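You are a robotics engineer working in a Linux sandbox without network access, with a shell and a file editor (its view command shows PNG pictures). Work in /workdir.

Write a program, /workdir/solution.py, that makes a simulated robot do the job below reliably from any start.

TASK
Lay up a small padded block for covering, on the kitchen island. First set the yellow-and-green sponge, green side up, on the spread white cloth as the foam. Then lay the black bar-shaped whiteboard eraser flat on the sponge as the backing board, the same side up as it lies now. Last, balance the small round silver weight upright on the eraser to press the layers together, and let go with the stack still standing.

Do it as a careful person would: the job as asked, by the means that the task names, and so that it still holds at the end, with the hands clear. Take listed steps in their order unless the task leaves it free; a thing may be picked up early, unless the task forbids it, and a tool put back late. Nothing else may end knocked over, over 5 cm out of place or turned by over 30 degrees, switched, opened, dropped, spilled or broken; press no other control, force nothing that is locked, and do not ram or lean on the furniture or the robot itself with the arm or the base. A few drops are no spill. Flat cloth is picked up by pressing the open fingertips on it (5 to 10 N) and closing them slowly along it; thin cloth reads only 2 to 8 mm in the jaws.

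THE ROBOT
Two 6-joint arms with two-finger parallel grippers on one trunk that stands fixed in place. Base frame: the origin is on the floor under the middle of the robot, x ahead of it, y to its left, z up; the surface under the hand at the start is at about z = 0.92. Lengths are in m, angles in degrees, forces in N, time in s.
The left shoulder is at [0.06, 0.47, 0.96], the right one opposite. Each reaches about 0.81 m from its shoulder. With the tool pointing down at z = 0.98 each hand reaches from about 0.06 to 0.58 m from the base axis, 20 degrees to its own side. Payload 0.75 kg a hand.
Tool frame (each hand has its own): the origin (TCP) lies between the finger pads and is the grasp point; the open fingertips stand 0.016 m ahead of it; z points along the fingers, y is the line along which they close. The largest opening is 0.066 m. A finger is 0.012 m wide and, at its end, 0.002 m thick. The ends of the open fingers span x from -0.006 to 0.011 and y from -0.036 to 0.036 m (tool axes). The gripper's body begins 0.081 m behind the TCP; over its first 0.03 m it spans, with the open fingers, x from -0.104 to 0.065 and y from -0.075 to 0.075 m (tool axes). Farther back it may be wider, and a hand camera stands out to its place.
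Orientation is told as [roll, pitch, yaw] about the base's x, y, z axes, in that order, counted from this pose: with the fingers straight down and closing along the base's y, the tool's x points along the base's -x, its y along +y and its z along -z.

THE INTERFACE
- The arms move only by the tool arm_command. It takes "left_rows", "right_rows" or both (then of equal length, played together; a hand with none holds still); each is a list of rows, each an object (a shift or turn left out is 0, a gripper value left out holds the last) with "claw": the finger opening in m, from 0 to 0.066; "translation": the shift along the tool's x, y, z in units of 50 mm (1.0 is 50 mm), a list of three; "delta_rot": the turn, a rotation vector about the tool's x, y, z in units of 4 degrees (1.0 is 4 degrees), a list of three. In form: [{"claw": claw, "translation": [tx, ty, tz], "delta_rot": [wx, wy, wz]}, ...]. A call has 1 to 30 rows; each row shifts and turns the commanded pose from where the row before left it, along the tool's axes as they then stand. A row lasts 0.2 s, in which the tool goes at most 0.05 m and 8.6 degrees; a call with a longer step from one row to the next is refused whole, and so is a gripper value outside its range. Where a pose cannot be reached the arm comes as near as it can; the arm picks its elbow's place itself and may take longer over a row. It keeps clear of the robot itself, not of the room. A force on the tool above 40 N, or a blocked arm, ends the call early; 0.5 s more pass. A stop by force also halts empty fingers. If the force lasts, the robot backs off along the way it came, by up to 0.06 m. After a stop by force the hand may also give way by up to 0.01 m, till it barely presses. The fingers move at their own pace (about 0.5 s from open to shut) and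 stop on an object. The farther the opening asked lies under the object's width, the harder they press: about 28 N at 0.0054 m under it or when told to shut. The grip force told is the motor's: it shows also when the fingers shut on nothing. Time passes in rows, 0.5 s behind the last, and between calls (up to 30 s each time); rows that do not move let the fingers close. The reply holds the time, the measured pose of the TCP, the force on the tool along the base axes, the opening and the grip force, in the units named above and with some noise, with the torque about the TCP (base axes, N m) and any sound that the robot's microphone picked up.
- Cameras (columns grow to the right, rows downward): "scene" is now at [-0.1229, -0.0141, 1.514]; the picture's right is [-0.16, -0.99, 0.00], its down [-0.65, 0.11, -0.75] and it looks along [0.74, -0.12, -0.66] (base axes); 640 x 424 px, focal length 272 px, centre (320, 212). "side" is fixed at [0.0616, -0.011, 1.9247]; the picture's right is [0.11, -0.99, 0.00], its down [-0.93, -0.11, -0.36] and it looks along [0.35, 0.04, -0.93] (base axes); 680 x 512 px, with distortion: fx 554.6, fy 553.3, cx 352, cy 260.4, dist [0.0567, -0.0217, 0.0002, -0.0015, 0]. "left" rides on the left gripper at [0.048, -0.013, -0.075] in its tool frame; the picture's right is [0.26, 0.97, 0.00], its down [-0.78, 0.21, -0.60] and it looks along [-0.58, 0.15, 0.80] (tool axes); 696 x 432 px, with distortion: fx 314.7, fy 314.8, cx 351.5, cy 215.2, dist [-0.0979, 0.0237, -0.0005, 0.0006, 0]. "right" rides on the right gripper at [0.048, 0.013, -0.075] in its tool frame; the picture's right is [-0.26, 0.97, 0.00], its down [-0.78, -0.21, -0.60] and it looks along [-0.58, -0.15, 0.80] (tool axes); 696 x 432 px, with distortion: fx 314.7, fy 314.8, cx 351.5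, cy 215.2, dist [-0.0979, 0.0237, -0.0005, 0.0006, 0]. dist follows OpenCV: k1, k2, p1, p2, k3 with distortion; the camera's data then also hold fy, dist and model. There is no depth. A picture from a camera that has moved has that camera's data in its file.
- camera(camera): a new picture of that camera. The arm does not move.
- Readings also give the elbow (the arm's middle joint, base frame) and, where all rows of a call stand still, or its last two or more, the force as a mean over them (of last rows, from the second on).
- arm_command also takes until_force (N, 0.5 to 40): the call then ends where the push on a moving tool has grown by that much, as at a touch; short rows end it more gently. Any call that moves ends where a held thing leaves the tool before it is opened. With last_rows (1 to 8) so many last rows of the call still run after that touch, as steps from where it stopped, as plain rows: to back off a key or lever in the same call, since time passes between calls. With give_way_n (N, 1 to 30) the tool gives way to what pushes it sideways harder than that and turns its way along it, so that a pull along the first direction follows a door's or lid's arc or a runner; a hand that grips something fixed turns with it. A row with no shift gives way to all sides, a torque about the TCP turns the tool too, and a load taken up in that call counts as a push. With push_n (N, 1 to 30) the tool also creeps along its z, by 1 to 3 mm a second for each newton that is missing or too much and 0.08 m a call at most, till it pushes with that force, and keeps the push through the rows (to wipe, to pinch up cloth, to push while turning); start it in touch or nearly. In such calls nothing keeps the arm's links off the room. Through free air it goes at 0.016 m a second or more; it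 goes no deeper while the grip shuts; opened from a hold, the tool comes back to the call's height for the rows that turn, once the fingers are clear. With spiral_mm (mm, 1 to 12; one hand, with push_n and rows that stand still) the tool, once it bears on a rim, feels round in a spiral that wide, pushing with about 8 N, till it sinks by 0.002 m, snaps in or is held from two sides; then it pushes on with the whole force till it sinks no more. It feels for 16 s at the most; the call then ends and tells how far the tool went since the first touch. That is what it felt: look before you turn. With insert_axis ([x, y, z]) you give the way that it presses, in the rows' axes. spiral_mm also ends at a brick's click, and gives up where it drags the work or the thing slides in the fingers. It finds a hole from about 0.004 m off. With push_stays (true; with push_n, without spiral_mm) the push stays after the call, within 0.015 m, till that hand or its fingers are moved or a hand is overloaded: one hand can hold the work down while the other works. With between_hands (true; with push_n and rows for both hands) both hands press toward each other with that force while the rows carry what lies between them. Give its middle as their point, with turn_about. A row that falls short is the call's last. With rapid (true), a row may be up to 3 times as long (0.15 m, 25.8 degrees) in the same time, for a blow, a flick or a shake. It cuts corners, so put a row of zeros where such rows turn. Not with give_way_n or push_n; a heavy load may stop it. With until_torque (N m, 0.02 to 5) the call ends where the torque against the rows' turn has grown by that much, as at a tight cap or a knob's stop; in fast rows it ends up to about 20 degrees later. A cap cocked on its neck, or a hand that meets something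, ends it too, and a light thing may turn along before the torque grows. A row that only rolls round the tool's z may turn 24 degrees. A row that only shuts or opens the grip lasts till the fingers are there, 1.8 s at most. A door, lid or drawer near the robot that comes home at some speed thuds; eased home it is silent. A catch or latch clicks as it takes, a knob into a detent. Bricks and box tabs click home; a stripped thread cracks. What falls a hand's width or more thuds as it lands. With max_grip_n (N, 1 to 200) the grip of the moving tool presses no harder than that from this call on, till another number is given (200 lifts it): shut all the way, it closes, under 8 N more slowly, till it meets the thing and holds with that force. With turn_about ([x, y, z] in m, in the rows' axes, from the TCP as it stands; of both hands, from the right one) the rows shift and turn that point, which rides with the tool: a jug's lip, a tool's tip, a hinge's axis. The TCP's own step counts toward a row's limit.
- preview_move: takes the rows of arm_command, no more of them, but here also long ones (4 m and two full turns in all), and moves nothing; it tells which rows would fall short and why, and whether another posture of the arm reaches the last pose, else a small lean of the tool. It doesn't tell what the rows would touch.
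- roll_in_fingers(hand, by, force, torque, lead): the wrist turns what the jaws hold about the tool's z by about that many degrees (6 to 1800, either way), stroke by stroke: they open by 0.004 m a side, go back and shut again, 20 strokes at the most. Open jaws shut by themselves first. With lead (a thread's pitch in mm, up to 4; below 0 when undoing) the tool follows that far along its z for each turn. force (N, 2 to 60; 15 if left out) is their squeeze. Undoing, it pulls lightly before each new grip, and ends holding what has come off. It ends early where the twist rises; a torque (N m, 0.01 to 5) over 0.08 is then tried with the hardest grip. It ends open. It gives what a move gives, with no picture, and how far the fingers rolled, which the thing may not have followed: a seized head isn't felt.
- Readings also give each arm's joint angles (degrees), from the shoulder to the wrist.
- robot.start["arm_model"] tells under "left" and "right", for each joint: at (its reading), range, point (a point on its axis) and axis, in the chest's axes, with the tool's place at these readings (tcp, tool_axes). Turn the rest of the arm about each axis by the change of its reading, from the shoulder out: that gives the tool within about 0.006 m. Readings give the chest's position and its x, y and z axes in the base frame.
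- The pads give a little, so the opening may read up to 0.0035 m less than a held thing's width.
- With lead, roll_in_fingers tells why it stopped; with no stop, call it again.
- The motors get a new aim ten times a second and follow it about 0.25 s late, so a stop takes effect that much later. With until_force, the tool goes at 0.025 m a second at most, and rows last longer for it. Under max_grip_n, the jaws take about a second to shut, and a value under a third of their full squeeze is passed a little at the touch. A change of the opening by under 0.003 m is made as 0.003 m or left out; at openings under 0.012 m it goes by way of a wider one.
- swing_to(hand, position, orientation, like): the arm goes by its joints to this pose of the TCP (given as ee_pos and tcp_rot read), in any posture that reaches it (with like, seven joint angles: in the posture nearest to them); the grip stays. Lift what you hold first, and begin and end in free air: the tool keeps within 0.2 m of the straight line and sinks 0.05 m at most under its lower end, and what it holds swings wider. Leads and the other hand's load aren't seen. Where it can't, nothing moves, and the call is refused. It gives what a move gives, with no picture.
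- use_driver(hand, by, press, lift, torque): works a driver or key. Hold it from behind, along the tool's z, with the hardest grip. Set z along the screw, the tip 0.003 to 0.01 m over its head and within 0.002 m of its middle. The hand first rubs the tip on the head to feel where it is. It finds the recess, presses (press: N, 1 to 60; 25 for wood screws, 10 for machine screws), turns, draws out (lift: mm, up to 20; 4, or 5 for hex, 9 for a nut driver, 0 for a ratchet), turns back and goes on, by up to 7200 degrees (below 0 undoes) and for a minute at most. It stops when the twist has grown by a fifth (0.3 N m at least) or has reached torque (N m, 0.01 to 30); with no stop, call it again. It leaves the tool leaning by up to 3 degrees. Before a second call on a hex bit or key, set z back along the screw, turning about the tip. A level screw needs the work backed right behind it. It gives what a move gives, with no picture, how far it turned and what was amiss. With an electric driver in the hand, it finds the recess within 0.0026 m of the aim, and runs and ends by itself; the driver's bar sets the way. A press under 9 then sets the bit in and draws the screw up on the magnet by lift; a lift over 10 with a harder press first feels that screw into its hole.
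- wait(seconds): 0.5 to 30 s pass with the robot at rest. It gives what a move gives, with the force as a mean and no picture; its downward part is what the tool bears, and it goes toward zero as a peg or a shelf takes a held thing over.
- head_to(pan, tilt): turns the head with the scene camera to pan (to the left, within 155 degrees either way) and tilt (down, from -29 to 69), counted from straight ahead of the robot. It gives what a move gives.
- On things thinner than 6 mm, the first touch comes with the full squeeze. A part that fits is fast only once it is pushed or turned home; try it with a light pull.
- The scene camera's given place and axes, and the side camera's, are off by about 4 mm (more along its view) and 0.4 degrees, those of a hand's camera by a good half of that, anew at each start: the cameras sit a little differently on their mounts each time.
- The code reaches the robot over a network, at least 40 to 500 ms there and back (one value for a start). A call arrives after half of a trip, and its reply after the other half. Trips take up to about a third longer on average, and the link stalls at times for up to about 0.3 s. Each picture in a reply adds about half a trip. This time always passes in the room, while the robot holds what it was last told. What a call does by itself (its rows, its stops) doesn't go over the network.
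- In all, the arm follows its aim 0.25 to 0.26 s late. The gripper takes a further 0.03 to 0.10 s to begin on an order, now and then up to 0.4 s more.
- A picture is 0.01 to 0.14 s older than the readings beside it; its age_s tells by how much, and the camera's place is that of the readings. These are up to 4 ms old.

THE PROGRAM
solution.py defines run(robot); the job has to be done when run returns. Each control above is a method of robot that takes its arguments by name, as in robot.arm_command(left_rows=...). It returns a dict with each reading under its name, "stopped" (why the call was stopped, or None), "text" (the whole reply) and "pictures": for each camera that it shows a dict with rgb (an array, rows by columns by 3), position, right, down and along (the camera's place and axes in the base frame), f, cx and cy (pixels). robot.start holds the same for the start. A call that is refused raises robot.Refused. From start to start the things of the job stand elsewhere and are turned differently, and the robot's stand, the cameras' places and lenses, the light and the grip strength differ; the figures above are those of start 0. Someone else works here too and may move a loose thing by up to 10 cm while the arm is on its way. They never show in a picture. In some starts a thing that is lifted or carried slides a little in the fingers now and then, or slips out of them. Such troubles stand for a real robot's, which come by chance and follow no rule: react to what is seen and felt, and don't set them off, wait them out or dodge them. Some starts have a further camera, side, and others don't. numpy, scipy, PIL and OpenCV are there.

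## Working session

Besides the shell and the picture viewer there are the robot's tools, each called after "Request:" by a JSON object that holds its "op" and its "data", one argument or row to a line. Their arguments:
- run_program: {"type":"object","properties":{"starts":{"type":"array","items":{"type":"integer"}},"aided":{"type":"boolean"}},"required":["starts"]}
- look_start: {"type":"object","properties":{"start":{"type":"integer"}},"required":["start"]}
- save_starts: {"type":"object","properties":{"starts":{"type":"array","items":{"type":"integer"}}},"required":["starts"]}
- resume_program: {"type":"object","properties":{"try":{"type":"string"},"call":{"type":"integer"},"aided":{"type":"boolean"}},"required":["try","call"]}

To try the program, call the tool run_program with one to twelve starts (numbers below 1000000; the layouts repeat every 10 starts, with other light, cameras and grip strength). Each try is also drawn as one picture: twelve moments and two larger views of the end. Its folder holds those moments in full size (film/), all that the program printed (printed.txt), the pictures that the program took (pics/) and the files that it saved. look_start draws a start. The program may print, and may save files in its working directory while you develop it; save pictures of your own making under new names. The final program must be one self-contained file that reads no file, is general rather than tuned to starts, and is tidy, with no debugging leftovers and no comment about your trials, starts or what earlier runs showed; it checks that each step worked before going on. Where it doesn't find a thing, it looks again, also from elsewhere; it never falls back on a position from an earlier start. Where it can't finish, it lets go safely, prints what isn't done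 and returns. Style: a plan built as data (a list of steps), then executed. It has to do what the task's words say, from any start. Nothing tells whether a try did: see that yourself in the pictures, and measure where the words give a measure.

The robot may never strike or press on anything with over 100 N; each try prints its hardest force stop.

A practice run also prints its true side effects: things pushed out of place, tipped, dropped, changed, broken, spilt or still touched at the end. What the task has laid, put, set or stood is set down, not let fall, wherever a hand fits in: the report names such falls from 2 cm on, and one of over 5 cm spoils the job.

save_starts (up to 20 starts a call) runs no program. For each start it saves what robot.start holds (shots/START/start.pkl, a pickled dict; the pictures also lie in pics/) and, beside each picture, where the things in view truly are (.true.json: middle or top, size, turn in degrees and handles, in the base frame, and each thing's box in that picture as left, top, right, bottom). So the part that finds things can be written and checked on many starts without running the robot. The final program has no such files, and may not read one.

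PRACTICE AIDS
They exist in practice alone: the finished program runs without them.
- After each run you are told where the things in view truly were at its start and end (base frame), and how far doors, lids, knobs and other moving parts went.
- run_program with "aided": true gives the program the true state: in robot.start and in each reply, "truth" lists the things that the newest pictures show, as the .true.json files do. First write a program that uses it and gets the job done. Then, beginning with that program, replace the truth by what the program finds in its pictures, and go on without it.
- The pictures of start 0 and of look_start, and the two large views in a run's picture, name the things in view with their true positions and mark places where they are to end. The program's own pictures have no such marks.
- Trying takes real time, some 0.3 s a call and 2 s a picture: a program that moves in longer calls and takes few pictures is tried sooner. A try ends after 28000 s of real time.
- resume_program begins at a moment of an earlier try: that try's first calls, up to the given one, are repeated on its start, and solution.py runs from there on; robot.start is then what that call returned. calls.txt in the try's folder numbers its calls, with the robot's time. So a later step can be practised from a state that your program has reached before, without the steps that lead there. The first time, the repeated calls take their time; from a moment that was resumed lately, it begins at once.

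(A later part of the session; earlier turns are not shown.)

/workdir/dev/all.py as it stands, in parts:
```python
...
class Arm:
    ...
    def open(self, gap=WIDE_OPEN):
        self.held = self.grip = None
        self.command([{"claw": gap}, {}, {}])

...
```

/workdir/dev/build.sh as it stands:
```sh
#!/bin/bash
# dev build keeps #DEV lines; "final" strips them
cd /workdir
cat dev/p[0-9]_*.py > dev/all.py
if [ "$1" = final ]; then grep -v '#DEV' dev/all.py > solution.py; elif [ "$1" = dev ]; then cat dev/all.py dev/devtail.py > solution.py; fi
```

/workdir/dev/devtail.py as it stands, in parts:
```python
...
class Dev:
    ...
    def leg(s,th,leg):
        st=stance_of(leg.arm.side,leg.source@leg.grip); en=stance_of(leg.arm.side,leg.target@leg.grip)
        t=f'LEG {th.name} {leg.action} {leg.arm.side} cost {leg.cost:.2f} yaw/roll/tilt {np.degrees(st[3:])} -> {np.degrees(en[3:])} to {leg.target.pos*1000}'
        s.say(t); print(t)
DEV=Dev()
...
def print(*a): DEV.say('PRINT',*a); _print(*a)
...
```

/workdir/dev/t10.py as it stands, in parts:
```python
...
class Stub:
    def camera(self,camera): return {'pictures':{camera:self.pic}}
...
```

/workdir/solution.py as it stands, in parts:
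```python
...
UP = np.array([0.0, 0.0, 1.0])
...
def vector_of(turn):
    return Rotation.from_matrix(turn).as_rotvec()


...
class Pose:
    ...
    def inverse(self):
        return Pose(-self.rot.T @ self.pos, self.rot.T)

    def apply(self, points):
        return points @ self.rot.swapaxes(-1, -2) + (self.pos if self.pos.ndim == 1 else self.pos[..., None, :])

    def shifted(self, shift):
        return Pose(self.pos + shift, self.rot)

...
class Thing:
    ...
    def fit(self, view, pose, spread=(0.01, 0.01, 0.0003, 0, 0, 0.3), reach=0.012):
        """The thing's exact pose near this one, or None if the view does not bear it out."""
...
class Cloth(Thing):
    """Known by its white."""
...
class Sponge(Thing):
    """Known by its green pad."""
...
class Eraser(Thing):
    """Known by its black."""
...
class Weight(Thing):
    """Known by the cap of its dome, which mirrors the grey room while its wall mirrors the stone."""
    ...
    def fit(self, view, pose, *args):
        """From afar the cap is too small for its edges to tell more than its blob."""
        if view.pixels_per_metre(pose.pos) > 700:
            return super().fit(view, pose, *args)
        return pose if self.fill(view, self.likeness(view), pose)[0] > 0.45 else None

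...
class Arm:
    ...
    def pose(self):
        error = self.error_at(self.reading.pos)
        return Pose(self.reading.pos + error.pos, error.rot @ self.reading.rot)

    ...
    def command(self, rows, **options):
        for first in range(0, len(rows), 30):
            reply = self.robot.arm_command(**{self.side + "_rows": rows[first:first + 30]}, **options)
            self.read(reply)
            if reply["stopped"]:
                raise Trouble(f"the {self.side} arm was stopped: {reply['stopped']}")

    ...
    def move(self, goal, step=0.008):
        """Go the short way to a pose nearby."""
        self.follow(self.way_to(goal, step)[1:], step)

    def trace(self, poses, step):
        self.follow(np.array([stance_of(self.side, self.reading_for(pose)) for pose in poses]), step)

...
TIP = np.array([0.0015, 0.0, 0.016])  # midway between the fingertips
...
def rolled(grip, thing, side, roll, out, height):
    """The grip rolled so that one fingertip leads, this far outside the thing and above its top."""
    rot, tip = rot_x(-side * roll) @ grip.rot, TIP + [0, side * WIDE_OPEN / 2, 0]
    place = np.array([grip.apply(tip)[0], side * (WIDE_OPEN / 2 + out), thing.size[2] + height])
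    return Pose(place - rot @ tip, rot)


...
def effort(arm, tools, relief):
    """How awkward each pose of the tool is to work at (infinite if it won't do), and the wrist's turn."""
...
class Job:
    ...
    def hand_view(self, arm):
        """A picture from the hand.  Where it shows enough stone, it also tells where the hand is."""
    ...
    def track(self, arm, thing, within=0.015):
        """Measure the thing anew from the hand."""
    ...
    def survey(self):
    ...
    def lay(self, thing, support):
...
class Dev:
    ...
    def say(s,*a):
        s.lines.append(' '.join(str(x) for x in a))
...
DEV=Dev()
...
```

View /workdir/pics/m1.png

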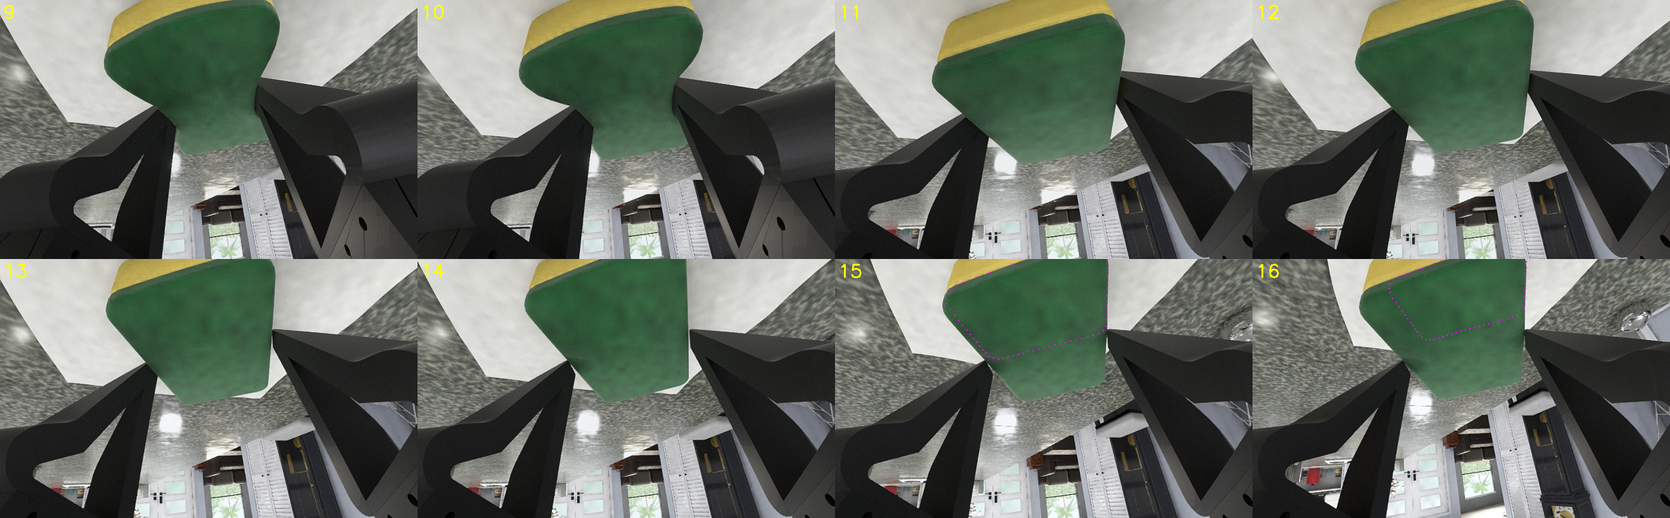

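View /workdir/pics/m0.png

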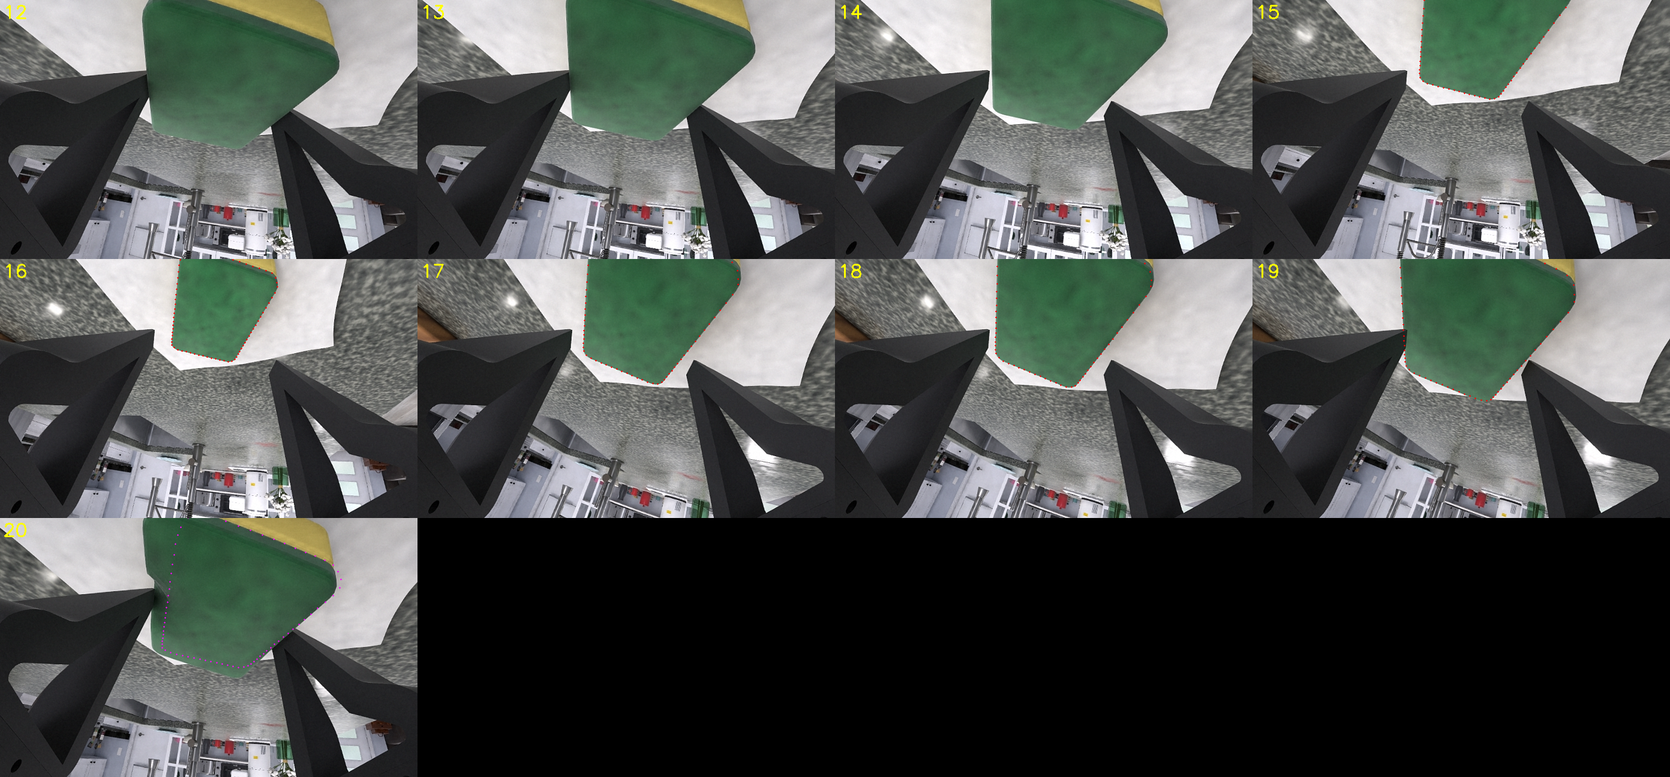

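```bash
cd /workdir; cut -c1-150 runs/014_start7/calls.txt | tail -16; cut -c1-150 runs/013_start7/calls.txt | sed -n '20,32p'; python - <<'E'
import pickle
log=pickle.load(open('runs/014_start7/log.pkl','rb'))
for e in log[5:16]: print(e['n'],e['truth']['sponge'], e['tool'][0].round(4), (e['tool'][0]+e['tool'][1]@[0.0015,0,0.016]).round(4))
E
```

```text
20 40.2 s arm_command
21 40.5 s camera
22 43.3 s arm_command
23 43.6 s camera
24 45.5 s arm_command
25 45.8 s camera
26 48.1 s arm_command
27 48.4 s camera
28 50.1 s arm_command
29 50.5 s camera
30 52.2 s arm_command
31 52.5 s camera
32 55.3 s arm_command
33 55.7 s camera
34 58.4 s arm_command
35 58.7 s camera
20 39.8 s arm_command
21 40.1 s camera
22 42.1 s arm_command
23 42.4 s camera
24 45.1 s arm_command
25 45.4 s camera
26 47.4 s arm_command
27 47.6 s camera
28 51.4 s arm_command
29 51.6 s camera
30 57.7 s arm_command
31 58.0 s camera
32 63.2 s arm_command
6 {'name': 'sponge', 'centre': [0.493, -0.299, 0.936], 'corners': [[0.545, -0.313, 0.923], [0.526, -0.256, 0.923], [0.441, -0.284, 0.949], [0.459, -0.341, 0.923]], 'top_z': 0.952} [ 0.4955 -0.2913  0.9516] [ 0.5005 -0.2896  0.9364]
7 {'name': 'sponge', 'centre': [0.481, -0.302, 0.964], 'corners': [[0.532, -0.319, 0.951], [0.513, -0.259, 0.951], [0.43, -0.286, 0.951], [0.45, -0.346, 0.952]], 'top_z': 0.981} [ 0.4835 -0.2951  0.9819] [ 0.4886 -0.2936  0.9667]
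8 {'name': 'sponge', 'centre': [0.52, -0.091, 0.973], 'corners': [[0.573, -0.087, 0.961], [0.533, -0.039, 0.96], [0.467, -0.095, 0.96], [0.508, -0.143, 0.96]], 'top_z': 0.99} [ 0.5233 -0.0851  0.9913] [ 0.5275 -0.0816  0.9762]
9 {'name': 'sponge', 'centre': [0.527, -0.083, 0.951], 'corners': [[0.581, -0.079, 0.939], [0.54, -0.031, 0.938], [0.474, -0.087, 0.938], [0.516, -0.135, 0.938]], 'top_z': 0.969} [ 0.5316 -0.077   0.9694] [ 0.5357 -0.0734  0.9543]
10 {'name': 'sponge', 'centre': [0.527, -0.082, 0.941], 'corners': [[0.581, -0.077, 0.929], [0.541, -0.03, 0.929], [0.474, -0.086, 0.928], [0.514, -0.133, 0.928]], 'top_z': 0.958} [ 0.5311 -0.076   0.956 ] [ 0.5354 -0.0724  0.9409]
11 {'name': 'sponge', 'centre': [0.528, -0.081, 0.942], 'corners': [[0.581, -0.076, 0.928], [0.543, -0.03, 0.928], [0.474, -0.087, 0.954], [0.512, -0.133, 0.928]], 'top_z': 0.957} [ 0.5305 -0.0755  0.9535] [ 0.5347 -0.0721  0.9384]
12 {'name': 'sponge', 'centre': [0.527, -0.081, 0.942], 'corners': [[0.581, -0.076, 0.928], [0.543, -0.03, 0.954], [0.474, -0.087, 0.954], [0.512, -0.133, 0.929]], 'top_z': 0.957} [ 0.5295 -0.0754  0.9622] [ 0.5337 -0.072   0.947 ]
13 {'name': 'sponge', 'centre': [0.527, -0.081, 0.942], 'corners': [[0.581, -0.076, 0.928], [0.543, -0.03, 0.954], [0.474, -0.087, 0.954], [0.512, -0.133, 0.928]], 'top_z': 0.957} [ 0.5294 -0.0753  0.9684] [ 0.5335 -0.0719  0.9532]
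14 {'name': 'sponge', 'centre': [0.527, -0.081, 0.944], 'corners': [[0.581, -0.073, 0.934], [0.539, -0.029, 0.957], [0.473, -0.089, 0.954], [0.514, -0.133, 0.93]], 'top_z': 0.962} [ 0.5294 -0.0749  0.9743] [ 0.5335 -0.0716  0.9591]
15 {'name': 'sponge', 'centre': [0.525, -0.081, 0.973], 'corners': [[0.579, -0.075, 0.96], [0.54, -0.029, 0.985], [0.472, -0.087, 0.985], [0.511, -0.133, 0.961]], 'top_z': 0.989} [ 0.5289 -0.0756  1.0027] [ 0.533  -0.0722  0.9875]
16 {'name': 'sponge', 'centre': [0.503, -0.103, 0.997], 'corners': [[0.558, -0.096, 0.987], [0.519, -0.05, 0.987], [0.449, -0.11, 1.006], [0.488, -0.155, 1.006]], 'top_z': 1.015} [ 0.5038 -0.0992  1.0264] [ 0.509  -0.0947  1.0119]
```

```bash
cd /workdir/dev; cat > exp4head.py <<'E'
import numpy as np
from scipy.spatial.transform import Rotation
np.set_printoptions(precision=1,suppress=True)
class H:
    def __init__(s,robot,side):
        s.r,s.side=robot,side; s.rep=robot.wait(seconds=0.5); s.look('start')
    @property
    def rot(s): return Rotation.from_euler('xyz',s.rep[s.side+'_tcp_rot'],degrees=True).as_matrix()@np.diag([-1.,1,-1])
    def go(s,d=(0,0,0),n=3,claw=None,**k):
        row={'translation':(s.rot.T@np.array(d)/1000/n/0.05).tolist()}
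        if claw is not None: row['claw']=claw
        s.rep=s.r.arm_command(**{s.side+'_rows':[row]*n+[{}]},**k)
        if s.rep['stopped']: print(s.rep['stopped'])
    def look(s,tag):
        t=[t for t in s.r.camera(camera=s.side)['truth'] if t['name']=='sponge']
        print(tag,np.array(s.rep[s.side+'_ee_pos'])*1000,s.rep[s.side+'_finger_gap'],t and (np.array(t[0]['centre'])*1000,t[0]['top_z']))
E
cat exp4head.py - > ../solution.py <<'E'
def run(robot):
    h=H(robot,'right')
    for g in (0.055,0.045,0.035,0.025):
        h.go(claw=g,n=2,max_grip_n=8); h.look(f'gap {g}')
    h.go((0,0,5)); h.look('up5'); h.go((0,0,5)); h.look('up10')
    h.go(claw=0.04,n=2); h.look('open'); h.go((0,0,15)); h.look('up25')
E
```

```text
(no output)
```

Request:
{"op": "resume_program", "data": {
  "try": "014_start7",
  "call": 28,
  "aided": true
}}

```text
start 7: the program ran to its end; ended at 70 s after 18 calls; force stops 0; side effects: sponge is still touched; picture: runs/015_start7/film.png
truly, at the start (base frame, m): sponge middle [0.496, -0.306, 0.936]; dish cloth middle [0.523, -0.082, 0.923], its own corners [[0.41, 0.007, 0.924], [0.431, -0.189, 0.923], [0.629, -0.168, 0.923], [0.607, 0.028, 0.923]], 100% lying open; whiteboard eraser middle [0.337, -0.159, 0.933], turned 25.0 degrees; napkin weight middle [0.47, 0.133, 0.933], turned -18.0 degrees; squeezed lime wedge middle [0.464, -0.52, 0.952], turned -90.0 degrees; squeezed lime wedge middle [0.494, -0.58, 0.952], turned -40.0 degrees; butcher block board middle [0.424, -0.645, 0.932], turned -90.0 degrees; squeezed lime wedge middle [0.464, -0.64, 0.952], turned 10.0 degrees
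truly, at the end (base frame, m): sponge middle [0.524, -0.083, 0.958]; dish cloth middle [0.522, -0.081, 0.923], its own corners [[0.41, 0.007, 0.924], [0.431, -0.188, 0.923], [0.629, -0.167, 0.923], [0.607, 0.029, 0.923]], 100% lying open; whiteboard eraser middle [0.337, -0.159, 0.933], turned 25.0 degrees; napkin weight middle [0.47, 0.133, 0.933], turned -18.0 degrees
start [524.2 -87.  967.6] 0.0661 (array([527., -81., 942.]), 0.957)
gap 0.055 [524.4 -86.2 968.9] 0.0547 (array([527., -80., 942.]), 0.957)
gap 0.045 [524.  -86.3 969.8] 0.0452 (array([527., -80., 942.]), 0.958)
stopped in row 2 (right hand): the held thing left the tool; the commanded pose is now the measured one
gap 0.035 [524.3 -85.8 970.7] 0.0342 (array([527., -80., 942.]), 0.959)
stopped in row 2 (right hand): the held thing left the tool; the commanded pose is now the measured one
gap 0.025 [524.7 -85.7 971.1] 0.0251 (array([527., -80., 942.]), 0.96)
up5 [524.3 -86.3 973. ] 0.0251 (array([527., -81., 943.]), 0.961)
up10 [523.5 -86.1 977.3] 0.0247 (array([527., -83., 945.]), 0.966)
open [523.4 -86.  977.6] 0.0403 (array([527., -82., 946.]), 0.966)
up25 [523.4 -85.9 990.3] 0.0403 (array([524., -83., 958.]), 0.983)
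```

```bash
cd /workdir/dev; cat exp4head.py - > ../solution.py <<'E'
def run(robot):
    h=H(robot,'right')
    back=-np.array([np.cos(np.radians(42.5)),np.sin(np.radians(42.5)),0])
    for k in range(4):
        h.go(back*17+[0,0,-1.5],n=4); h.look(f'back {k}')
    h.go((0,0,30),n=5); h.look('up')
E
```

```text
(no output)
```

Request:
{"op": "resume_program", "data": {
  "try": "014_start7",
  "call": 24,
  "aided": true
}}

```text
start 7: the program ran to its end; ended at 59 s after 12 calls; force stops 0; side effects: dish cloth was pushed out of place; picture: runs/016_start7/film.png
truly, at the start (base frame, m): sponge middle [0.496, -0.306, 0.936]; dish cloth middle [0.523, -0.082, 0.923], its own corners [[0.41, 0.007, 0.924], [0.431, -0.189, 0.923], [0.629, -0.168, 0.923], [0.607, 0.028, 0.923]], 100% lying open; whiteboard eraser middle [0.337, -0.159, 0.933], turned 25.0 degrees; napkin weight middle [0.47, 0.133, 0.933], turned -18.0 degrees; squeezed lime wedge middle [0.464, -0.52, 0.952], turned -90.0 degrees; squeezed lime wedge middle [0.494, -0.58, 0.952], turned -40.0 degrees; butcher block board middle [0.424, -0.645, 0.932], turned -90.0 degrees; squeezed lime wedge middle [0.464, -0.64, 0.952], turned 10.0 degrees
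truly, at the end (base frame, m): sponge middle [0.478, -0.123, 0.942]; dish cloth middle [0.474, -0.123, 0.923], its own corners [[0.362, -0.035, 0.924], [0.381, -0.222, 0.923], [0.579, -0.21, 0.923], [0.558, -0.014, 0.923]], 99% lying open; whiteboard eraser middle [0.337, -0.159, 0.933], turned 25.0 degrees; napkin weight middle [0.47, 0.133, 0.933], turned -18.0 degrees; squeezed lime wedge middle [0.464, -0.52, 0.952], turned -90.0 degrees
start [524.7 -87.  952.1] 0.0661 (array([528., -81., 942.]), 0.957)
back 0 [513.6 -96.2 939.2] 0.0661 (array([520., -88., 942.]), 0.957)
back 1 [ 500.2 -107.4  939.1] 0.0661 (array([507., -99., 942.]), 0.957)
back 2 [ 487.3 -118.1  938.9] 0.0661 (array([ 494., -109.,  942.]), 0.957)
back 3 [ 474.8 -129.2  939. ] 0.0661 (array([ 482., -120.,  942.]), 0.957)
up [ 471.4 -132.8  951. ] 0.0661 (array([ 478., -123.,  942.]), 0.957)
```

```bash
cd /workdir/dev; ./build.sh dev
cat > exp5.py <<'E'

def _run(robot):
    cloth, sponge, eraser, weight = things = [Cloth(), Sponge(), Eraser(), Weight()]
    job = Job(robot, things); job.survey()
    sponge.tip_height=0.014; sponge.squeeze=5
    def corners(): 
        t=DEV.truth['sponge']; return np.array(t['centre'])*1000, round(t['top_z']*1000-956)
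    def let_go(arm,thing,grip):
        g0=arm.gap; arm.open(); job.track(arm,thing); c0=corners(); out=[]
        relief=job.relief(thing); R=np.radians(20)
        d=((thing.pose.inverse()@arm.pose).apply(TIP))[2]-thing.size[2]
        side = min((-1, 1), key=lambda side: effort(arm, (thing.pose @ rolled(grip, thing, side, R, 0.004, d))[None], relief)[0][0])
        base=thing.pose
        for seq in ([(0,-0.002,d),(0,-0.003,d-0.001)],[(.25,-0.004,d-0.001),(.5,-0.005,d-0.001)],[(.75,-0.005,d-0.001),(1,-0.005,d)],[(1,0.0,d+0.001),(1,0.005,d+0.003)],[(1,0.006,-0.005),(1,0.006,0.01)]):
            arm.trace([base@rolled(grip,thing,side,p*R,o,h) for p,o,h in seq],0.003)
            v=job.hand_view(arm); c=corners()
            p=thing.fit(v,thing.pose,(0.004,0.004,0.004,0.1,0.1,0.1))
            tips=(base.inverse()@arm.pose).apply(np.array([TIP+[0,side*0.033,0],TIP-[0,side*0.033,0]]))*[1,side,1]-[0,0,0.031]
            DEV.say('  6dof',thing.last,p and ((base.inverse()@p).pos*[1,side,1]*1000,np.degrees(vector_of(thing.pose.rot.T@p.rot))),c[0]-c0[0],c[1],'B',tips[0]*1000,'A',tips[1]*1000)
            out.append(f"{(c[0]-c0[0]).astype(int)} {c[1]}")
        print('REL',g0,round(d*1000),*out)
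    job.let_go=let_go
    job.lay(sponge,cloth)
E
cat exp5.py >> ../solution.py; sed -i 's/s.say(t); print(t)/s.say(t)/' ../solution.py
```

```text
(no output)
```

Request:
{"op": "run_program", "data": {
  "starts": [7,9,0,3],
  "aided": true
}}

```text
start 7: the program ran to its end; ended at 60 s after 35 calls; force stops 0; side effects: sponge is still touched; picture: runs/017_start7/film.png
truly, at the start (base frame, m): sponge middle [0.496, -0.306, 0.936]; dish cloth middle [0.523, -0.082, 0.923], its own corners [[0.41, 0.007, 0.924], [0.431, -0.189, 0.923], [0.629, -0.168, 0.923], [0.607, 0.028, 0.923]], 100% lying open; whiteboard eraser middle [0.337, -0.159, 0.933], turned 25.0 degrees; napkin weight middle [0.47, 0.133, 0.933], turned -18.0 degrees; squeezed lime wedge middle [0.464, -0.52, 0.952], turned -90.0 degrees; squeezed lime wedge middle [0.494, -0.58, 0.952], turned -40.0 degrees; butcher block board middle [0.424, -0.645, 0.932], turned -90.0 degrees; squeezed lime wedge middle [0.464, -0.64, 0.952], turned 10.0 degrees
truly, at the end (base frame, m): sponge middle [0.521, -0.073, 0.976]; dish cloth middle [0.525, -0.084, 0.923], its own corners [[0.412, 0.005, 0.924], [0.433, -0.19, 0.923], [0.631, -0.17, 0.923], [0.609, 0.026, 0.923]], 100% lying open; whiteboard eraser middle [0.337, -0.159, 0.933], turned 25.0 degrees; napkin weight middle [0.47, 0.133, 0.933], turned -18.0 degrees
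REL 0.0513 -17 [ 2 -2 -1] 1 [ 3 -3  1] 3 [ 3 -2 10] 20 [-4  4 10] 20 [-5  8 34] 44

start 9: the program ran to its end; ended at 67 s after 42 calls; force stops 0; side effects: sponge is still touched; picture: runs/017_start9/film.png
truly, at the start (base frame, m): sponge middle [0.46, -0.014, 0.936]; dish cloth middle [0.573, 0.168, 0.923], its own corners [[0.46, 0.257, 0.924], [0.481, 0.061, 0.923], [0.679, 0.082, 0.923], [0.657, 0.278, 0.923]], 100% lying open; whiteboard eraser middle [0.333, -0.071, 0.933], turned 121.0 degrees; napkin weight middle [0.392, 0.202, 0.933], turned -61.0 degrees; squeezed lime wedge middle [0.481, -0.27, 0.952], turned -90.0 degrees; squeezed lime wedge middle [0.511, -0.33, 0.952], turned -40.0 degrees; butcher block board middle [0.441, -0.395, 0.932], turned -90.0 degrees; squeezed lime wedge middle [0.481, -0.39, 0.952], turned 10.0 degrees
truly, at the end (base frame, m): sponge middle [0.575, 0.16, 0.971]; dish cloth middle [0.573, 0.172, 0.923], its own corners [[0.46, 0.261, 0.924], [0.482, 0.065, 0.923], [0.68, 0.086, 0.923], [0.657, 0.282, 0.923]], 100% lying open; whiteboard eraser middle [0.333, -0.071, 0.933], turned 121.0 degrees; napkin weight middle [0.392, 0.202, 0.933], turned -61.0 degrees; butcher block board middle [0.441, -0.395, 0.932], turned -90.0 degrees; squeezed lime wedge middle [0.481, -0.39, 0.952], turned 10.0 degrees; squeezed lime wedge middle [0.511, -0.33, 0.952], turned -40.0 degrees; squeezed lime wedge middle [0.481, -0.27, 0.952], turned -90.0 degrees
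REL 0.0506 -16 [2 1 0] 1 [5 7 1] 3 [ 4  3 10] 16 [-1 -5 11] 18 [-2 -6 30] 37

start 0: the program ran to its end; ended at 58 s after 35 calls; force stops 0; side effects: sponge is still touched; picture: runs/017_start0/film.png
truly, at the start (base frame, m): sponge middle [0.491, -0.319, 0.936]; dish cloth middle [0.523, -0.132, 0.923], its own corners [[0.41, -0.043, 0.924], [0.431, -0.239, 0.923], [0.629, -0.218, 0.923], [0.607, -0.022, 0.923]], 100% lying open; whiteboard eraser middle [0.37, -0.307, 0.933], turned -72.0 degrees; napkin weight middle [0.588, 0.063, 0.933], turned -139.0 degrees; squeezed lime wedge middle [0.537, -0.57, 0.952], turned -90.0 degrees; squeezed lime wedge middle [0.567, -0.63, 0.952], turned -40.0 degrees; butcher block board middle [0.497, -0.695, 0.932], turned -90.0 degrees; squeezed lime wedge middle [0.537, -0.69, 0.952], turned 10.0 degrees
truly, at the end (base frame, m): sponge middle [0.535, -0.138, 0.973]; dish cloth middle [0.522, -0.131, 0.923], its own corners [[0.409, -0.042, 0.924], [0.43, -0.238, 0.923], [0.628, -0.217, 0.923], [0.607, -0.021, 0.923]], 100% lying open; whiteboard eraser middle [0.37, -0.307, 0.933], turned -72.0 degrees; napkin weight middle [0.588, 0.063, 0.933], turned -139.0 degrees
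REL 0.05 -20 [ 0  2 -1] 1 [0 4 1] 4 [ 2  1 11] 18 [ 6 -5  8] 16 [ 6 -7 31] 40

start 3: the program ran to its end; ended at 50 s after 36 calls; force stops 0; side effects: sponge is still touched; picture: runs/017_start3/film.png
truly, at the start (base frame, m): sponge middle [0.629, -0.312, 0.936]; dish cloth middle [0.523, -0.082, 0.923], its own corners [[0.41, 0.007, 0.924], [0.431, -0.189, 0.923], [0.629, -0.168, 0.923], [0.607, 0.028, 0.923]], 100% lying open; whiteboard eraser middle [0.503, -0.324, 0.933], turned -147.0 degrees; napkin weight middle [0.526, 0.094, 0.933], turned -55.0 degrees
truly, at the end (base frame, m): sponge middle [0.536, -0.085, 0.968]; dish cloth middle [0.521, -0.079, 0.923], its own corners [[0.408, 0.008, 0.924], [0.431, -0.187, 0.923], [0.628, -0.164, 0.923], [0.605, 0.031, 0.923]], 100% lying open; whiteboard eraser middle [0.503, -0.324, 0.933], turned -147.0 degrees; napkin weight middle [0.526, 0.094, 0.933], turned -55.0 degrees
REL 0.0523 -16 [ 0  0 -1] 1 [-2  7  1] 4 [-1  5  6] 13 [ 8 -3  9] 17 [ 8 -4 26] 33
```

```bash
cd /workdir; for s in 7 9 0 3; do echo == $s; grep -E "6dof|LEG|held" $(ls -d runs/*_start$s | tail -1)/dev.txt | cut -c1-200; done
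```

```text
== 7
LEG sponge stack right cost 0.65 yaw/roll/tilt [ -2.   0. -25.] -> [ -0.   0. -25.] to [533.1 -74.  924.9]
   held sponge (0.87, 0.98, 0.87) (array([ 0.6,  0.1, -1.7]), array([-0.1, -0.3,  0.4]))
   held sponge (0.89, 0.98, 0.87) (array([ 0.7,  0.1, -1.8]), array([ 0.1, -0.5,  0.6]))
   held sponge (0.91, 0.99, 0.87) (array([ 0.7,  0.1, -1.8]), array([ 0.1, -0.5,  0.5]))
   held sponge (0.87, 0.99, 0.85) (array([ 0.7, -0. , -0.1]), array([-0.2, -0.9,  0.7]))
  6dof (1.0, 0.99, 0.94) (array([ 0.6, -2.8,  0.2]), array([-0.3, -0.5,  0.3])) [ 2. -2. -1.] 1 B [  2.1  29.8 -20.2] A [  2.2 -36.2 -20.2]
  6dof (1.0, 0.99, 0.96) (array([ 0.8, -4.6,  1.1]), array([-2.6, -0.3, -0.5])) [ 3. -3.  1.] 3 B [  2.9  29.1 -19.5] A [  3.3 -35.9  -8.2]
  6dof (0.59, 0.97, 0.97) (array([ 1.9, -6.8,  9.3]), array([-13.4,  -0.2,  -2.8])) [ 3. -2. 10.] 20 B [  4.   28.4 -15.1] A [  4.2 -33.6   7.5]
  6dof (1.0, 0.96, 0.94) (array([-1.4,  2.5, 11.3]), array([-13.1,   3. ,  -2.3])) [-4.  4. 10.] 20 B [  2.   37.7 -15.1] A [  2.  -24.4   7.4]
  6dof (0.0, 0.84, 0.95) None [-5.  8. 34.] 44 B [ 3.6 41.1  8.4] A [  4.1 -21.   30.9]
== 9
LEG sponge stack left cost 0.96 yaw/roll/tilt [-23.3   0.  -30. ] -> [ -0.   0. -30.] to [579.  164.  924.9]
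   held sponge (0.88, 0.96, 0.86) (array([ 0.9, -0.2, -2.4]), array([ 0.1, -1.2, -0.6]))
   held sponge (0.93, 0.97, 0.87) (array([ 0.7, -0.2, -2.3]), array([ 0.1, -1. , -0.5]))
   held sponge (0.91, 0.97, 0.87) (array([ 0.9, -0.2, -2.4]), array([ 0. , -1.1, -0.4]))
   held sponge (0.91, 0.98, 0.85) (array([ 1.8, -0.2,  0.9]), array([-0. , -2. , -0.3]))
  6dof (1.0, 0.96, 0.93) (array([ 2.4, -1.8, -0.2]), array([ 0.5, -0.3,  2. ])) [2. 1. 0.] 1 B [  5.7  30.8 -18.6] A [  5.7 -35.2 -18.6]
  6dof (1.0, 0.97, 0.95) (array([ 1.9, -8. ,  0.6]), array([ 2.3, -0.6,  2.2])) [5. 7. 1.] 3 B [  3.2  25.5 -19. ] A [  2.5 -39.4  -7.1]
  6dof (1.0, 0.95, 0.95) (array([ 2.9, -7.3,  9.7]), array([12.7, -0. ,  2.2])) [ 4.  3. 10.] 16 B [  4.4  28.1 -14.9] A [  4.  -33.9   7.5]
  6dof (1.0, 0.95, 0.95) (array([ 3. ,  2.7, 11.6]), array([12.9, -0.2,  1.8])) [-1. -5. 11.] 18 B [  4.2  38.2 -13.1] A [  4.3 -23.8   9.5]
  6dof (0.0, 0.85, 0.95) None [-2. -6. 30.] 37 B [ 3.6 40.   5.8] A [  3.4 -22.   28.3]
== 0
LEG sponge stack right cost 0.24 yaw/roll/tilt [-29.8   0.  -15. ] -> [ -0.   0. -15.] to [ 523.8 -140.4  924.9]
   held sponge (0.8, 1.0, 0.88) (array([ 0.9, -0.1, -3.3]), array([ 0.1, -1.8,  0.9]))
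   held sponge (0.78, 1.0, 0.89) (array([ 1.2, -0.1, -3.6]), array([ 0.1, -2. ,  1.1]))
   held sponge (0.78, 1.0, 0.89) (array([ 1.2, -0.1, -3.7]), array([-0.1, -2.2,  1. ]))
   held sponge (0.77, 1.0, 0.88) (array([ 0.6, -0.4, -0.3]), array([-0.3, -0.8,  1. ]))
  6dof (0.98, 1.0, 0.95) (array([ 0.9, -1.9,  0.8]), array([ 0.5, -0.1,  2.2])) [ 0.  2. -1.] 1 B [  2.8  29.7 -21.5] A [  2.9 -36.3 -21.4]
  6dof (1.0, 1.0, 0.95) (array([ 1.4, -3.9,  2.2]), array([2. , 0.7, 2. ])) [0. 4. 1.] 4 B [  2.6  28.7 -20.2] A [  2.6 -36.4  -9. ]
  6dof (1.0, 1.0, 0.95) (array([ 1.3, -3.7, 12.6]), array([12.9,  0.2,  1.8])) [ 2.  1. 11.] 18 B [  2.3  30.  -15.6] A [  2.4 -32.    7. ]
  6dof (0.98, 1.0, 0.95) (array([1.9, 4.2, 9. ]), array([13. ,  1.7,  2.6])) [ 6. -5.  8.] 16 B [  3.4  37.9 -19.4] A [  3.1 -24.    3.4]
  6dof (0.0, 0.97, 0.96) None [ 6. -7. 31.] 40 B [ 2.2 39.   4.6] A [  2.3 -23.1  27.2]
== 3
LEG sponge stack right cost 0.78 yaw/roll/tilt [-41.4   0.  -30. ] -> [  0.   0. -30.] to [532.5 -84.1 925. ]
   held sponge (0.8, 0.93, 0.89) (array([ 0.6, -0.1, -1.9]), array([-0.1, -0. ,  1.4]))
   held sponge (0.82, 0.95, 0.9) (array([ 0.8, -0.2, -2.1]), array([-0.1, -0.2,  1.5]))
   held sponge (0.82, 0.96, 0.9) (array([ 0.8, -0.2, -2. ]), array([-0.1, -0.2,  1.5]))
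   held sponge (0.89, 0.97, 0.85) (array([1.1, 0.2, 2.1]), array([ 0.1, -0.6,  0.9]))
  6dof (1.0, 0.92, 0.91) (array([-1.6, -0.7,  0.9]), array([ 0.3, -0.2, -0.3])) [ 0.  0. -1.] 1 B [ -0.8  31.1 -22.3] A [ -0.6 -34.9 -22.6]
  6dof (1.0, 0.98, 0.95) (array([ 1.7, -7.7,  2. ]), array([ 3.1, -0.3,  3.2])) [-2.  7.  1.] 4 B [  4.4  25.9 -14.9] A [  3.7 -39.2  -3.6]
  6dof (1.0, 0.98, 0.95) (array([ 1.8, -8.3,  7.9]), array([11.3, -0.6,  3.6])) [-1.  5.  6.] 13 B [  4.   26.3 -16.1] A [  3.5 -35.7   6.5]
  6dof (0.98, 0.98, 0.94) (array([ 3. ,  4.3, 11.2]), array([11.3, -1.1,  3.2])) [ 8. -3.  9.] 17 B [  4.9  39.  -12.9] A [  4.6 -23.    9.9]
  6dof (0.0, 0.93, 0.92) None [ 8. -4. 26.] 33 B [ 3.9 39.9  4.5] A [  4.5 -22.1  27.2]
```

```bash
cd /workdir/dev; ./build.sh dev
cat > exp6.py <<'E'

def _run(robot):
    cloth, sponge, eraser, weight = things = [Cloth(), Sponge(), Eraser(), Weight()]
    job = Job(robot, things); job.survey()
    sponge.tip_height=0.014; sponge.squeeze=5
    def corners(): 
        t=DEV.truth['sponge']; return np.array(t['centre'])*1000, round(t['top_z']*1000-956)
    def let_go(arm,thing,grip):
        low=arm.pose; out=[]; base=thing.pose
        for k in range(8):
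            if k:
                arm.move(low,0.005); arm.command([{"claw":0.055},{},{}])
            arm.open()
            d=((base.inverse()@arm.pose).apply(TIP))[2]-thing.size[2]
            arm.move(arm.pose.shifted((0.012-d)*UP),(0.035,0.004)[k%2])
            v=job.hand_view(arm); c=corners()
            p=thing.fit(v,thing.pose,(0.004,0.004,0.008,0.1,0.1,0.1))
            tip=(base.inverse()@arm.pose).apply(TIP)-[0,0,0.031]
            DEV.say('  6dof',thing.last,p and ((base.inverse()@p).pos*1000,np.degrees(vector_of(thing.pose.rot.T@p.rot))),c[0],c[1],'d',round(d*1000),'tip',tip*1000)
            out.append(f"{'FS'[k%2]}{c[1]}")
        print('REL',*out)
    job.let_go=let_go
    job.lay(sponge,cloth)
E
cat exp6.py >> ../solution.py; sed -i 's/s.say(t); print(t)/s.say(t)/' ../solution.py
```

```text
(no output)
```

Request:
{"op": "run_program", "data": {
  "starts": [7,9,0,3],
  "aided": true
}}

```text
start 7: the program ran to its end; ended at 102 s after 55 calls; force stops 0; side effects: sponge is still touched; picture: runs/018_start7/film.png
truly, at the start (base frame, m): sponge middle [0.496, -0.306, 0.936]; dish cloth middle [0.523, -0.082, 0.923], its own corners [[0.41, 0.007, 0.924], [0.431, -0.189, 0.923], [0.629, -0.168, 0.923], [0.607, 0.028, 0.923]], 100% lying open; whiteboard eraser middle [0.337, -0.159, 0.933], turned 25.0 degrees; napkin weight middle [0.47, 0.133, 0.933], turned -18.0 degrees; squeezed lime wedge middle [0.464, -0.52, 0.952], turned -90.0 degrees; squeezed lime wedge middle [0.494, -0.58, 0.952], turned -40.0 degrees; butcher block board middle [0.424, -0.645, 0.932], turned -90.0 degrees; squeezed lime wedge middle [0.464, -0.64, 0.952], turned 10.0 degrees
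truly, at the end (base frame, m): sponge middle [0.525, -0.084, 0.941]; dish cloth middle [0.52, -0.08, 0.923], its own corners [[0.408, 0.009, 0.924], [0.429, -0.187, 0.923], [0.626, -0.166, 0.923], [0.605, 0.03, 0.923]], 100% lying open; whiteboard eraser middle [0.337, -0.159, 0.933], turned 25.0 degrees; napkin weight middle [0.47, 0.133, 0.933], turned -18.0 degrees
1090, in lay
    self.put(thing, leg, support if leg.action == "stack" else None)
    ~~~~~~~~^^^^^^^^^^^^^^^^^^^^^^^^^^^^^^^^^^^^^^^^^^^^^^^^^^^^^^^^
  File "solution.py", line 1046, in put
    self.let_go(arm, thing, leg.grip)
    ~~~~~~~~~~~^^^^^^^^^^^^^^^^^^^^^^
  File "solution.py", line 1165, in let_go
    arm.move(low,0.005); arm.command([{"claw":0.055},{},{}])
                         ~~~~~~~~~~~^^^^^^^^^^^^^^^^^^^^^^^^
  File "solution.py", line 674, in command
    raise Trouble(f"the {self.side} arm was stopped: {reply['stopped']}")
<run_path>.Trouble: the right arm was stopped: stopped in row 1 (right hand): the held thing left the tool; the commanded pose is now the measured one

start 9: the program ran to its end; ended at 50 s after 28 calls; force stops 0; side effects: sponge is still touched; picture: runs/018_start9/film.png
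truly, at the start (base frame, m): sponge middle [0.46, -0.014, 0.936]; dish cloth middle [0.573, 0.168, 0.923], its own corners [[0.46, 0.257, 0.924], [0.481, 0.061, 0.923], [0.679, 0.082, 0.923], [0.657, 0.278, 0.923]], 100% lying open; whiteboard eraser middle [0.333, -0.071, 0.933], turned 121.0 degrees; napkin weight middle [0.392, 0.202, 0.933], turned -61.0 degrees; squeezed lime wedge middle [0.481, -0.27, 0.952], turned -90.0 degrees; squeezed lime wedge middle [0.511, -0.33, 0.952], turned -40.0 degrees; butcher block board middle [0.441, -0.395, 0.932], turned -90.0 degrees; squeezed lime wedge middle [0.481, -0.39, 0.952], turned 10.0 degrees
truly, at the end (base frame, m): sponge middle [0.579, 0.167, 0.941]; dish cloth middle [0.574, 0.168, 0.923], its own corners [[0.462, 0.257, 0.924], [0.484, 0.061, 0.923], [0.68, 0.081, 0.923], [0.659, 0.277, 0.923]], 100% lying open; whiteboard eraser middle [0.333, -0.071, 0.933], turned 121.0 degrees; napkin weight middle [0.392, 0.202, 0.933], turned -61.0 degrees; butcher block board middle [0.441, -0.395, 0.932], turned -90.0 degrees; squeezed lime wedge middle [0.481, -0.39, 0.952], turned 10.0 degrees; squeezed lime wedge middle [0.511, -0.33, 0.952], turned -40.0 degrees; squeezed lime wedge middle [0.481, -0.27, 0.952], turned -90.0 degrees
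e 1090, in lay
    self.put(thing, leg, support if leg.action == "stack" else None)
    ~~~~~~~~^^^^^^^^^^^^^^^^^^^^^^^^^^^^^^^^^^^^^^^^^^^^^^^^^^^^^^^^
  File "solution.py", line 1046, in put
    self.let_go(arm, thing, leg.grip)
    ~~~~~~~~~~~^^^^^^^^^^^^^^^^^^^^^^
  File "solution.py", line 1165, in let_go
    arm.move(low,0.005); arm.command([{"claw":0.055},{},{}])
                         ~~~~~~~~~~~^^^^^^^^^^^^^^^^^^^^^^^^
  File "solution.py", line 674, in command
    raise Trouble(f"the {self.side} arm was stopped: {reply['stopped']}")
<run_path>.Trouble: the left arm was stopped: stopped in row 2 (left hand): the held thing left the tool; the commanded pose is now the measured one

start 0: the program ran to its end; ended at 51 s after 30 calls; force stops 0; side effects: sponge is still touched; picture: runs/018_start0/film.png
truly, at the start (base frame, m): sponge middle [0.491, -0.319, 0.936]; dish cloth middle [0.523, -0.132, 0.923], its own corners [[0.41, -0.043, 0.924], [0.431, -0.239, 0.923], [0.629, -0.218, 0.923], [0.607, -0.022, 0.923]], 100% lying open; whiteboard eraser middle [0.37, -0.307, 0.933], turned -72.0 degrees; napkin weight middle [0.588, 0.063, 0.933], turned -139.0 degrees; squeezed lime wedge middle [0.537, -0.57, 0.952], turned -90.0 degrees; squeezed lime wedge middle [0.567, -0.63, 0.952], turned -40.0 degrees; butcher block board middle [0.497, -0.695, 0.932], turned -90.0 degrees; squeezed lime wedge middle [0.537, -0.69, 0.952], turned 10.0 degrees
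truly, at the end (base frame, m): sponge middle [0.529, -0.132, 0.941]; dish cloth middle [0.523, -0.132, 0.923], its own corners [[0.411, -0.043, 0.924], [0.432, -0.239, 0.923], [0.629, -0.218, 0.923], [0.608, -0.022, 0.923]], 100% lying open; whiteboard eraser middle [0.37, -0.307, 0.933], turned -72.0 degrees; napkin weight middle [0.588, 0.063, 0.933], turned -139.0 degrees
1090, in lay
    self.put(thing, leg, support if leg.action == "stack" else None)
    ~~~~~~~~^^^^^^^^^^^^^^^^^^^^^^^^^^^^^^^^^^^^^^^^^^^^^^^^^^^^^^^^
  File "solution.py", line 1046, in put
    self.let_go(arm, thing, leg.grip)
    ~~~~~~~~~~~^^^^^^^^^^^^^^^^^^^^^^
  File "solution.py", line 1165, in let_go
    arm.move(low,0.005); arm.command([{"claw":0.055},{},{}])
                         ~~~~~~~~~~~^^^^^^^^^^^^^^^^^^^^^^^^
  File "solution.py", line 674, in command
    raise Trouble(f"the {self.side} arm was stopped: {reply['stopped']}")
<run_path>.Trouble: the right arm was stopped: stopped in row 2 (right hand): the held thing left the tool; the commanded pose is now the measured one

start 3: the program ran to its end; ended at 23 s after 16 calls; force stops 0; side effects: sponge is still touched; picture: runs/018_start3/film.png
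truly, at the start (base frame, m): sponge middle [0.629, -0.312, 0.936]; dish cloth middle [0.523, -0.082, 0.923], its own corners [[0.41, 0.007, 0.924], [0.431, -0.189, 0.923], [0.629, -0.168, 0.923], [0.607, 0.028, 0.923]], 100% lying open; whiteboard eraser middle [0.503, -0.324, 0.933], turned -147.0 degrees; napkin weight middle [0.526, 0.094, 0.933], turned -55.0 degrees
truly, at the end (base frame, m): sponge middle [0.631, -0.307, 0.942]; dish cloth middle [0.523, -0.082, 0.923], its own corners [[0.41, 0.007, 0.924], [0.431, -0.189, 0.923], [0.629, -0.168, 0.923], [0.607, 0.028, 0.923]], 100% lying open; whiteboard eraser middle [0.503, -0.324, 0.933], turned -147.0 degrees; napkin weight middle [0.526, 0.094, 0.933], turned -55.0 degrees; squeezed lime wedge middle [0.673, -0.52, 0.952], turned -90.0 degrees; squeezed lime wedge middle [0.703, -0.58, 0.952], turned -40.0 degrees; squeezed lime wedge middle [0.673, -0.64, 0.952], turned 10.0 degrees; butcher block board middle [0.633, -0.645, 0.932], turned -90.0 degrees
t))
         ~~~~^^^^^^^^^^^^
  File "solution.py", line 1176, in _run
    job.lay(sponge,cloth)
    ~~~~~~~^^^^^^^^^^^^^^
  File "solution.py", line 1089, in lay
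    self.take(thing, leg)
    ~~~~~~~~~^^^^^^^^^^^^
  File "solution.py", line 1014, in take
    (self.shoehorn if thing.size[1] > WIDE_OPEN - 0.01 else self.straddle)(arm, thing, leg.grip)
    ~~~~~~~~~~~~~~~~~~~~~~~~~~~~~~~~~~~~~~~~~~~~~~~~~~~~~~~~~~~~~~~~~~~~~~^^^^^^^^^^^^^^^^^^^^^^
  File "solution.py", line 1005, in shoehorn
    self.track(arm, thing)
    ~~~~~~~~~~^^^^^^^^^^^^
  File "solution.py", line 939, in track
    raise Trouble(f"the {thing.name} is not where it was")
<run_path>.Trouble: the sponge is not where it was
```

```bash
cd /workdir; for s in 7 9 0 3; do echo == $s; grep -E "6dof" $(ls -d runs/*_start$s | tail -1)/dev.txt | cut -c1-200; done
```

```text
== 7
  6dof (1.0, 1.0, 0.98) (array([ 0.4,  0.1, -0.4]), array([ 0.3, -0.5,  0.7])) [527. -82. 942.] 1 d -21 tip [ 1.   0.9 10. ]
  6dof (0.98, 1.0, 0.98) (array([ 0.3, -1.7, -0.3]), array([ 0.4, -0.5,  0.4])) [528. -84. 942.] 1 d -10 tip [ 2.5 -2.2  9.7]
  6dof (1.0, 1.0, 0.97) (array([-2.5,  4.1,  0.1]), array([-0.1, -0.6,  1.6])) [523. -81. 942.] 1 d -12 tip [2.  2.8 8.9]
  6dof (1.0, 1.0, 0.97) (array([-1.5, -1.3, -0.3]), array([ 0.3, -0.5,  1.1])) [526. -84. 942.] 1 d -12 tip [ 4.2 -0.2  8.6]
  6dof (1.0, 1.0, 0.98) (array([-1.6, -0.7, -0.3]), array([ 0.4, -0.4,  1.1])) [526. -84. 942.] 1 d -14 tip [ 2.6 -0.   6.8]
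  6dof (0.96, 1.0, 0.97) (array([-1.4, -1.2, -0.5]), array([-0.2, -0.2, -1.1])) [526. -85. 942.] 1 d -11 tip [ 2.7 -1.1 10.6]
== 9
  6dof (1.0, 1.0, 0.99) (array([-0.3, -0.5,  0.2]), array([-0.5, -0.2,  1.3])) [579. 167. 942.] 1 d -15 tip [ 0.8 -0.9  8.2]
== 0
  6dof (1.0, 1.0, 0.99) (array([2. , 0.1, 1.5]), array([0.6, 0.1, 0.5])) [ 529. -132.  942.] 1 d -18 tip [2.4 1.  8.4]
== 3
```

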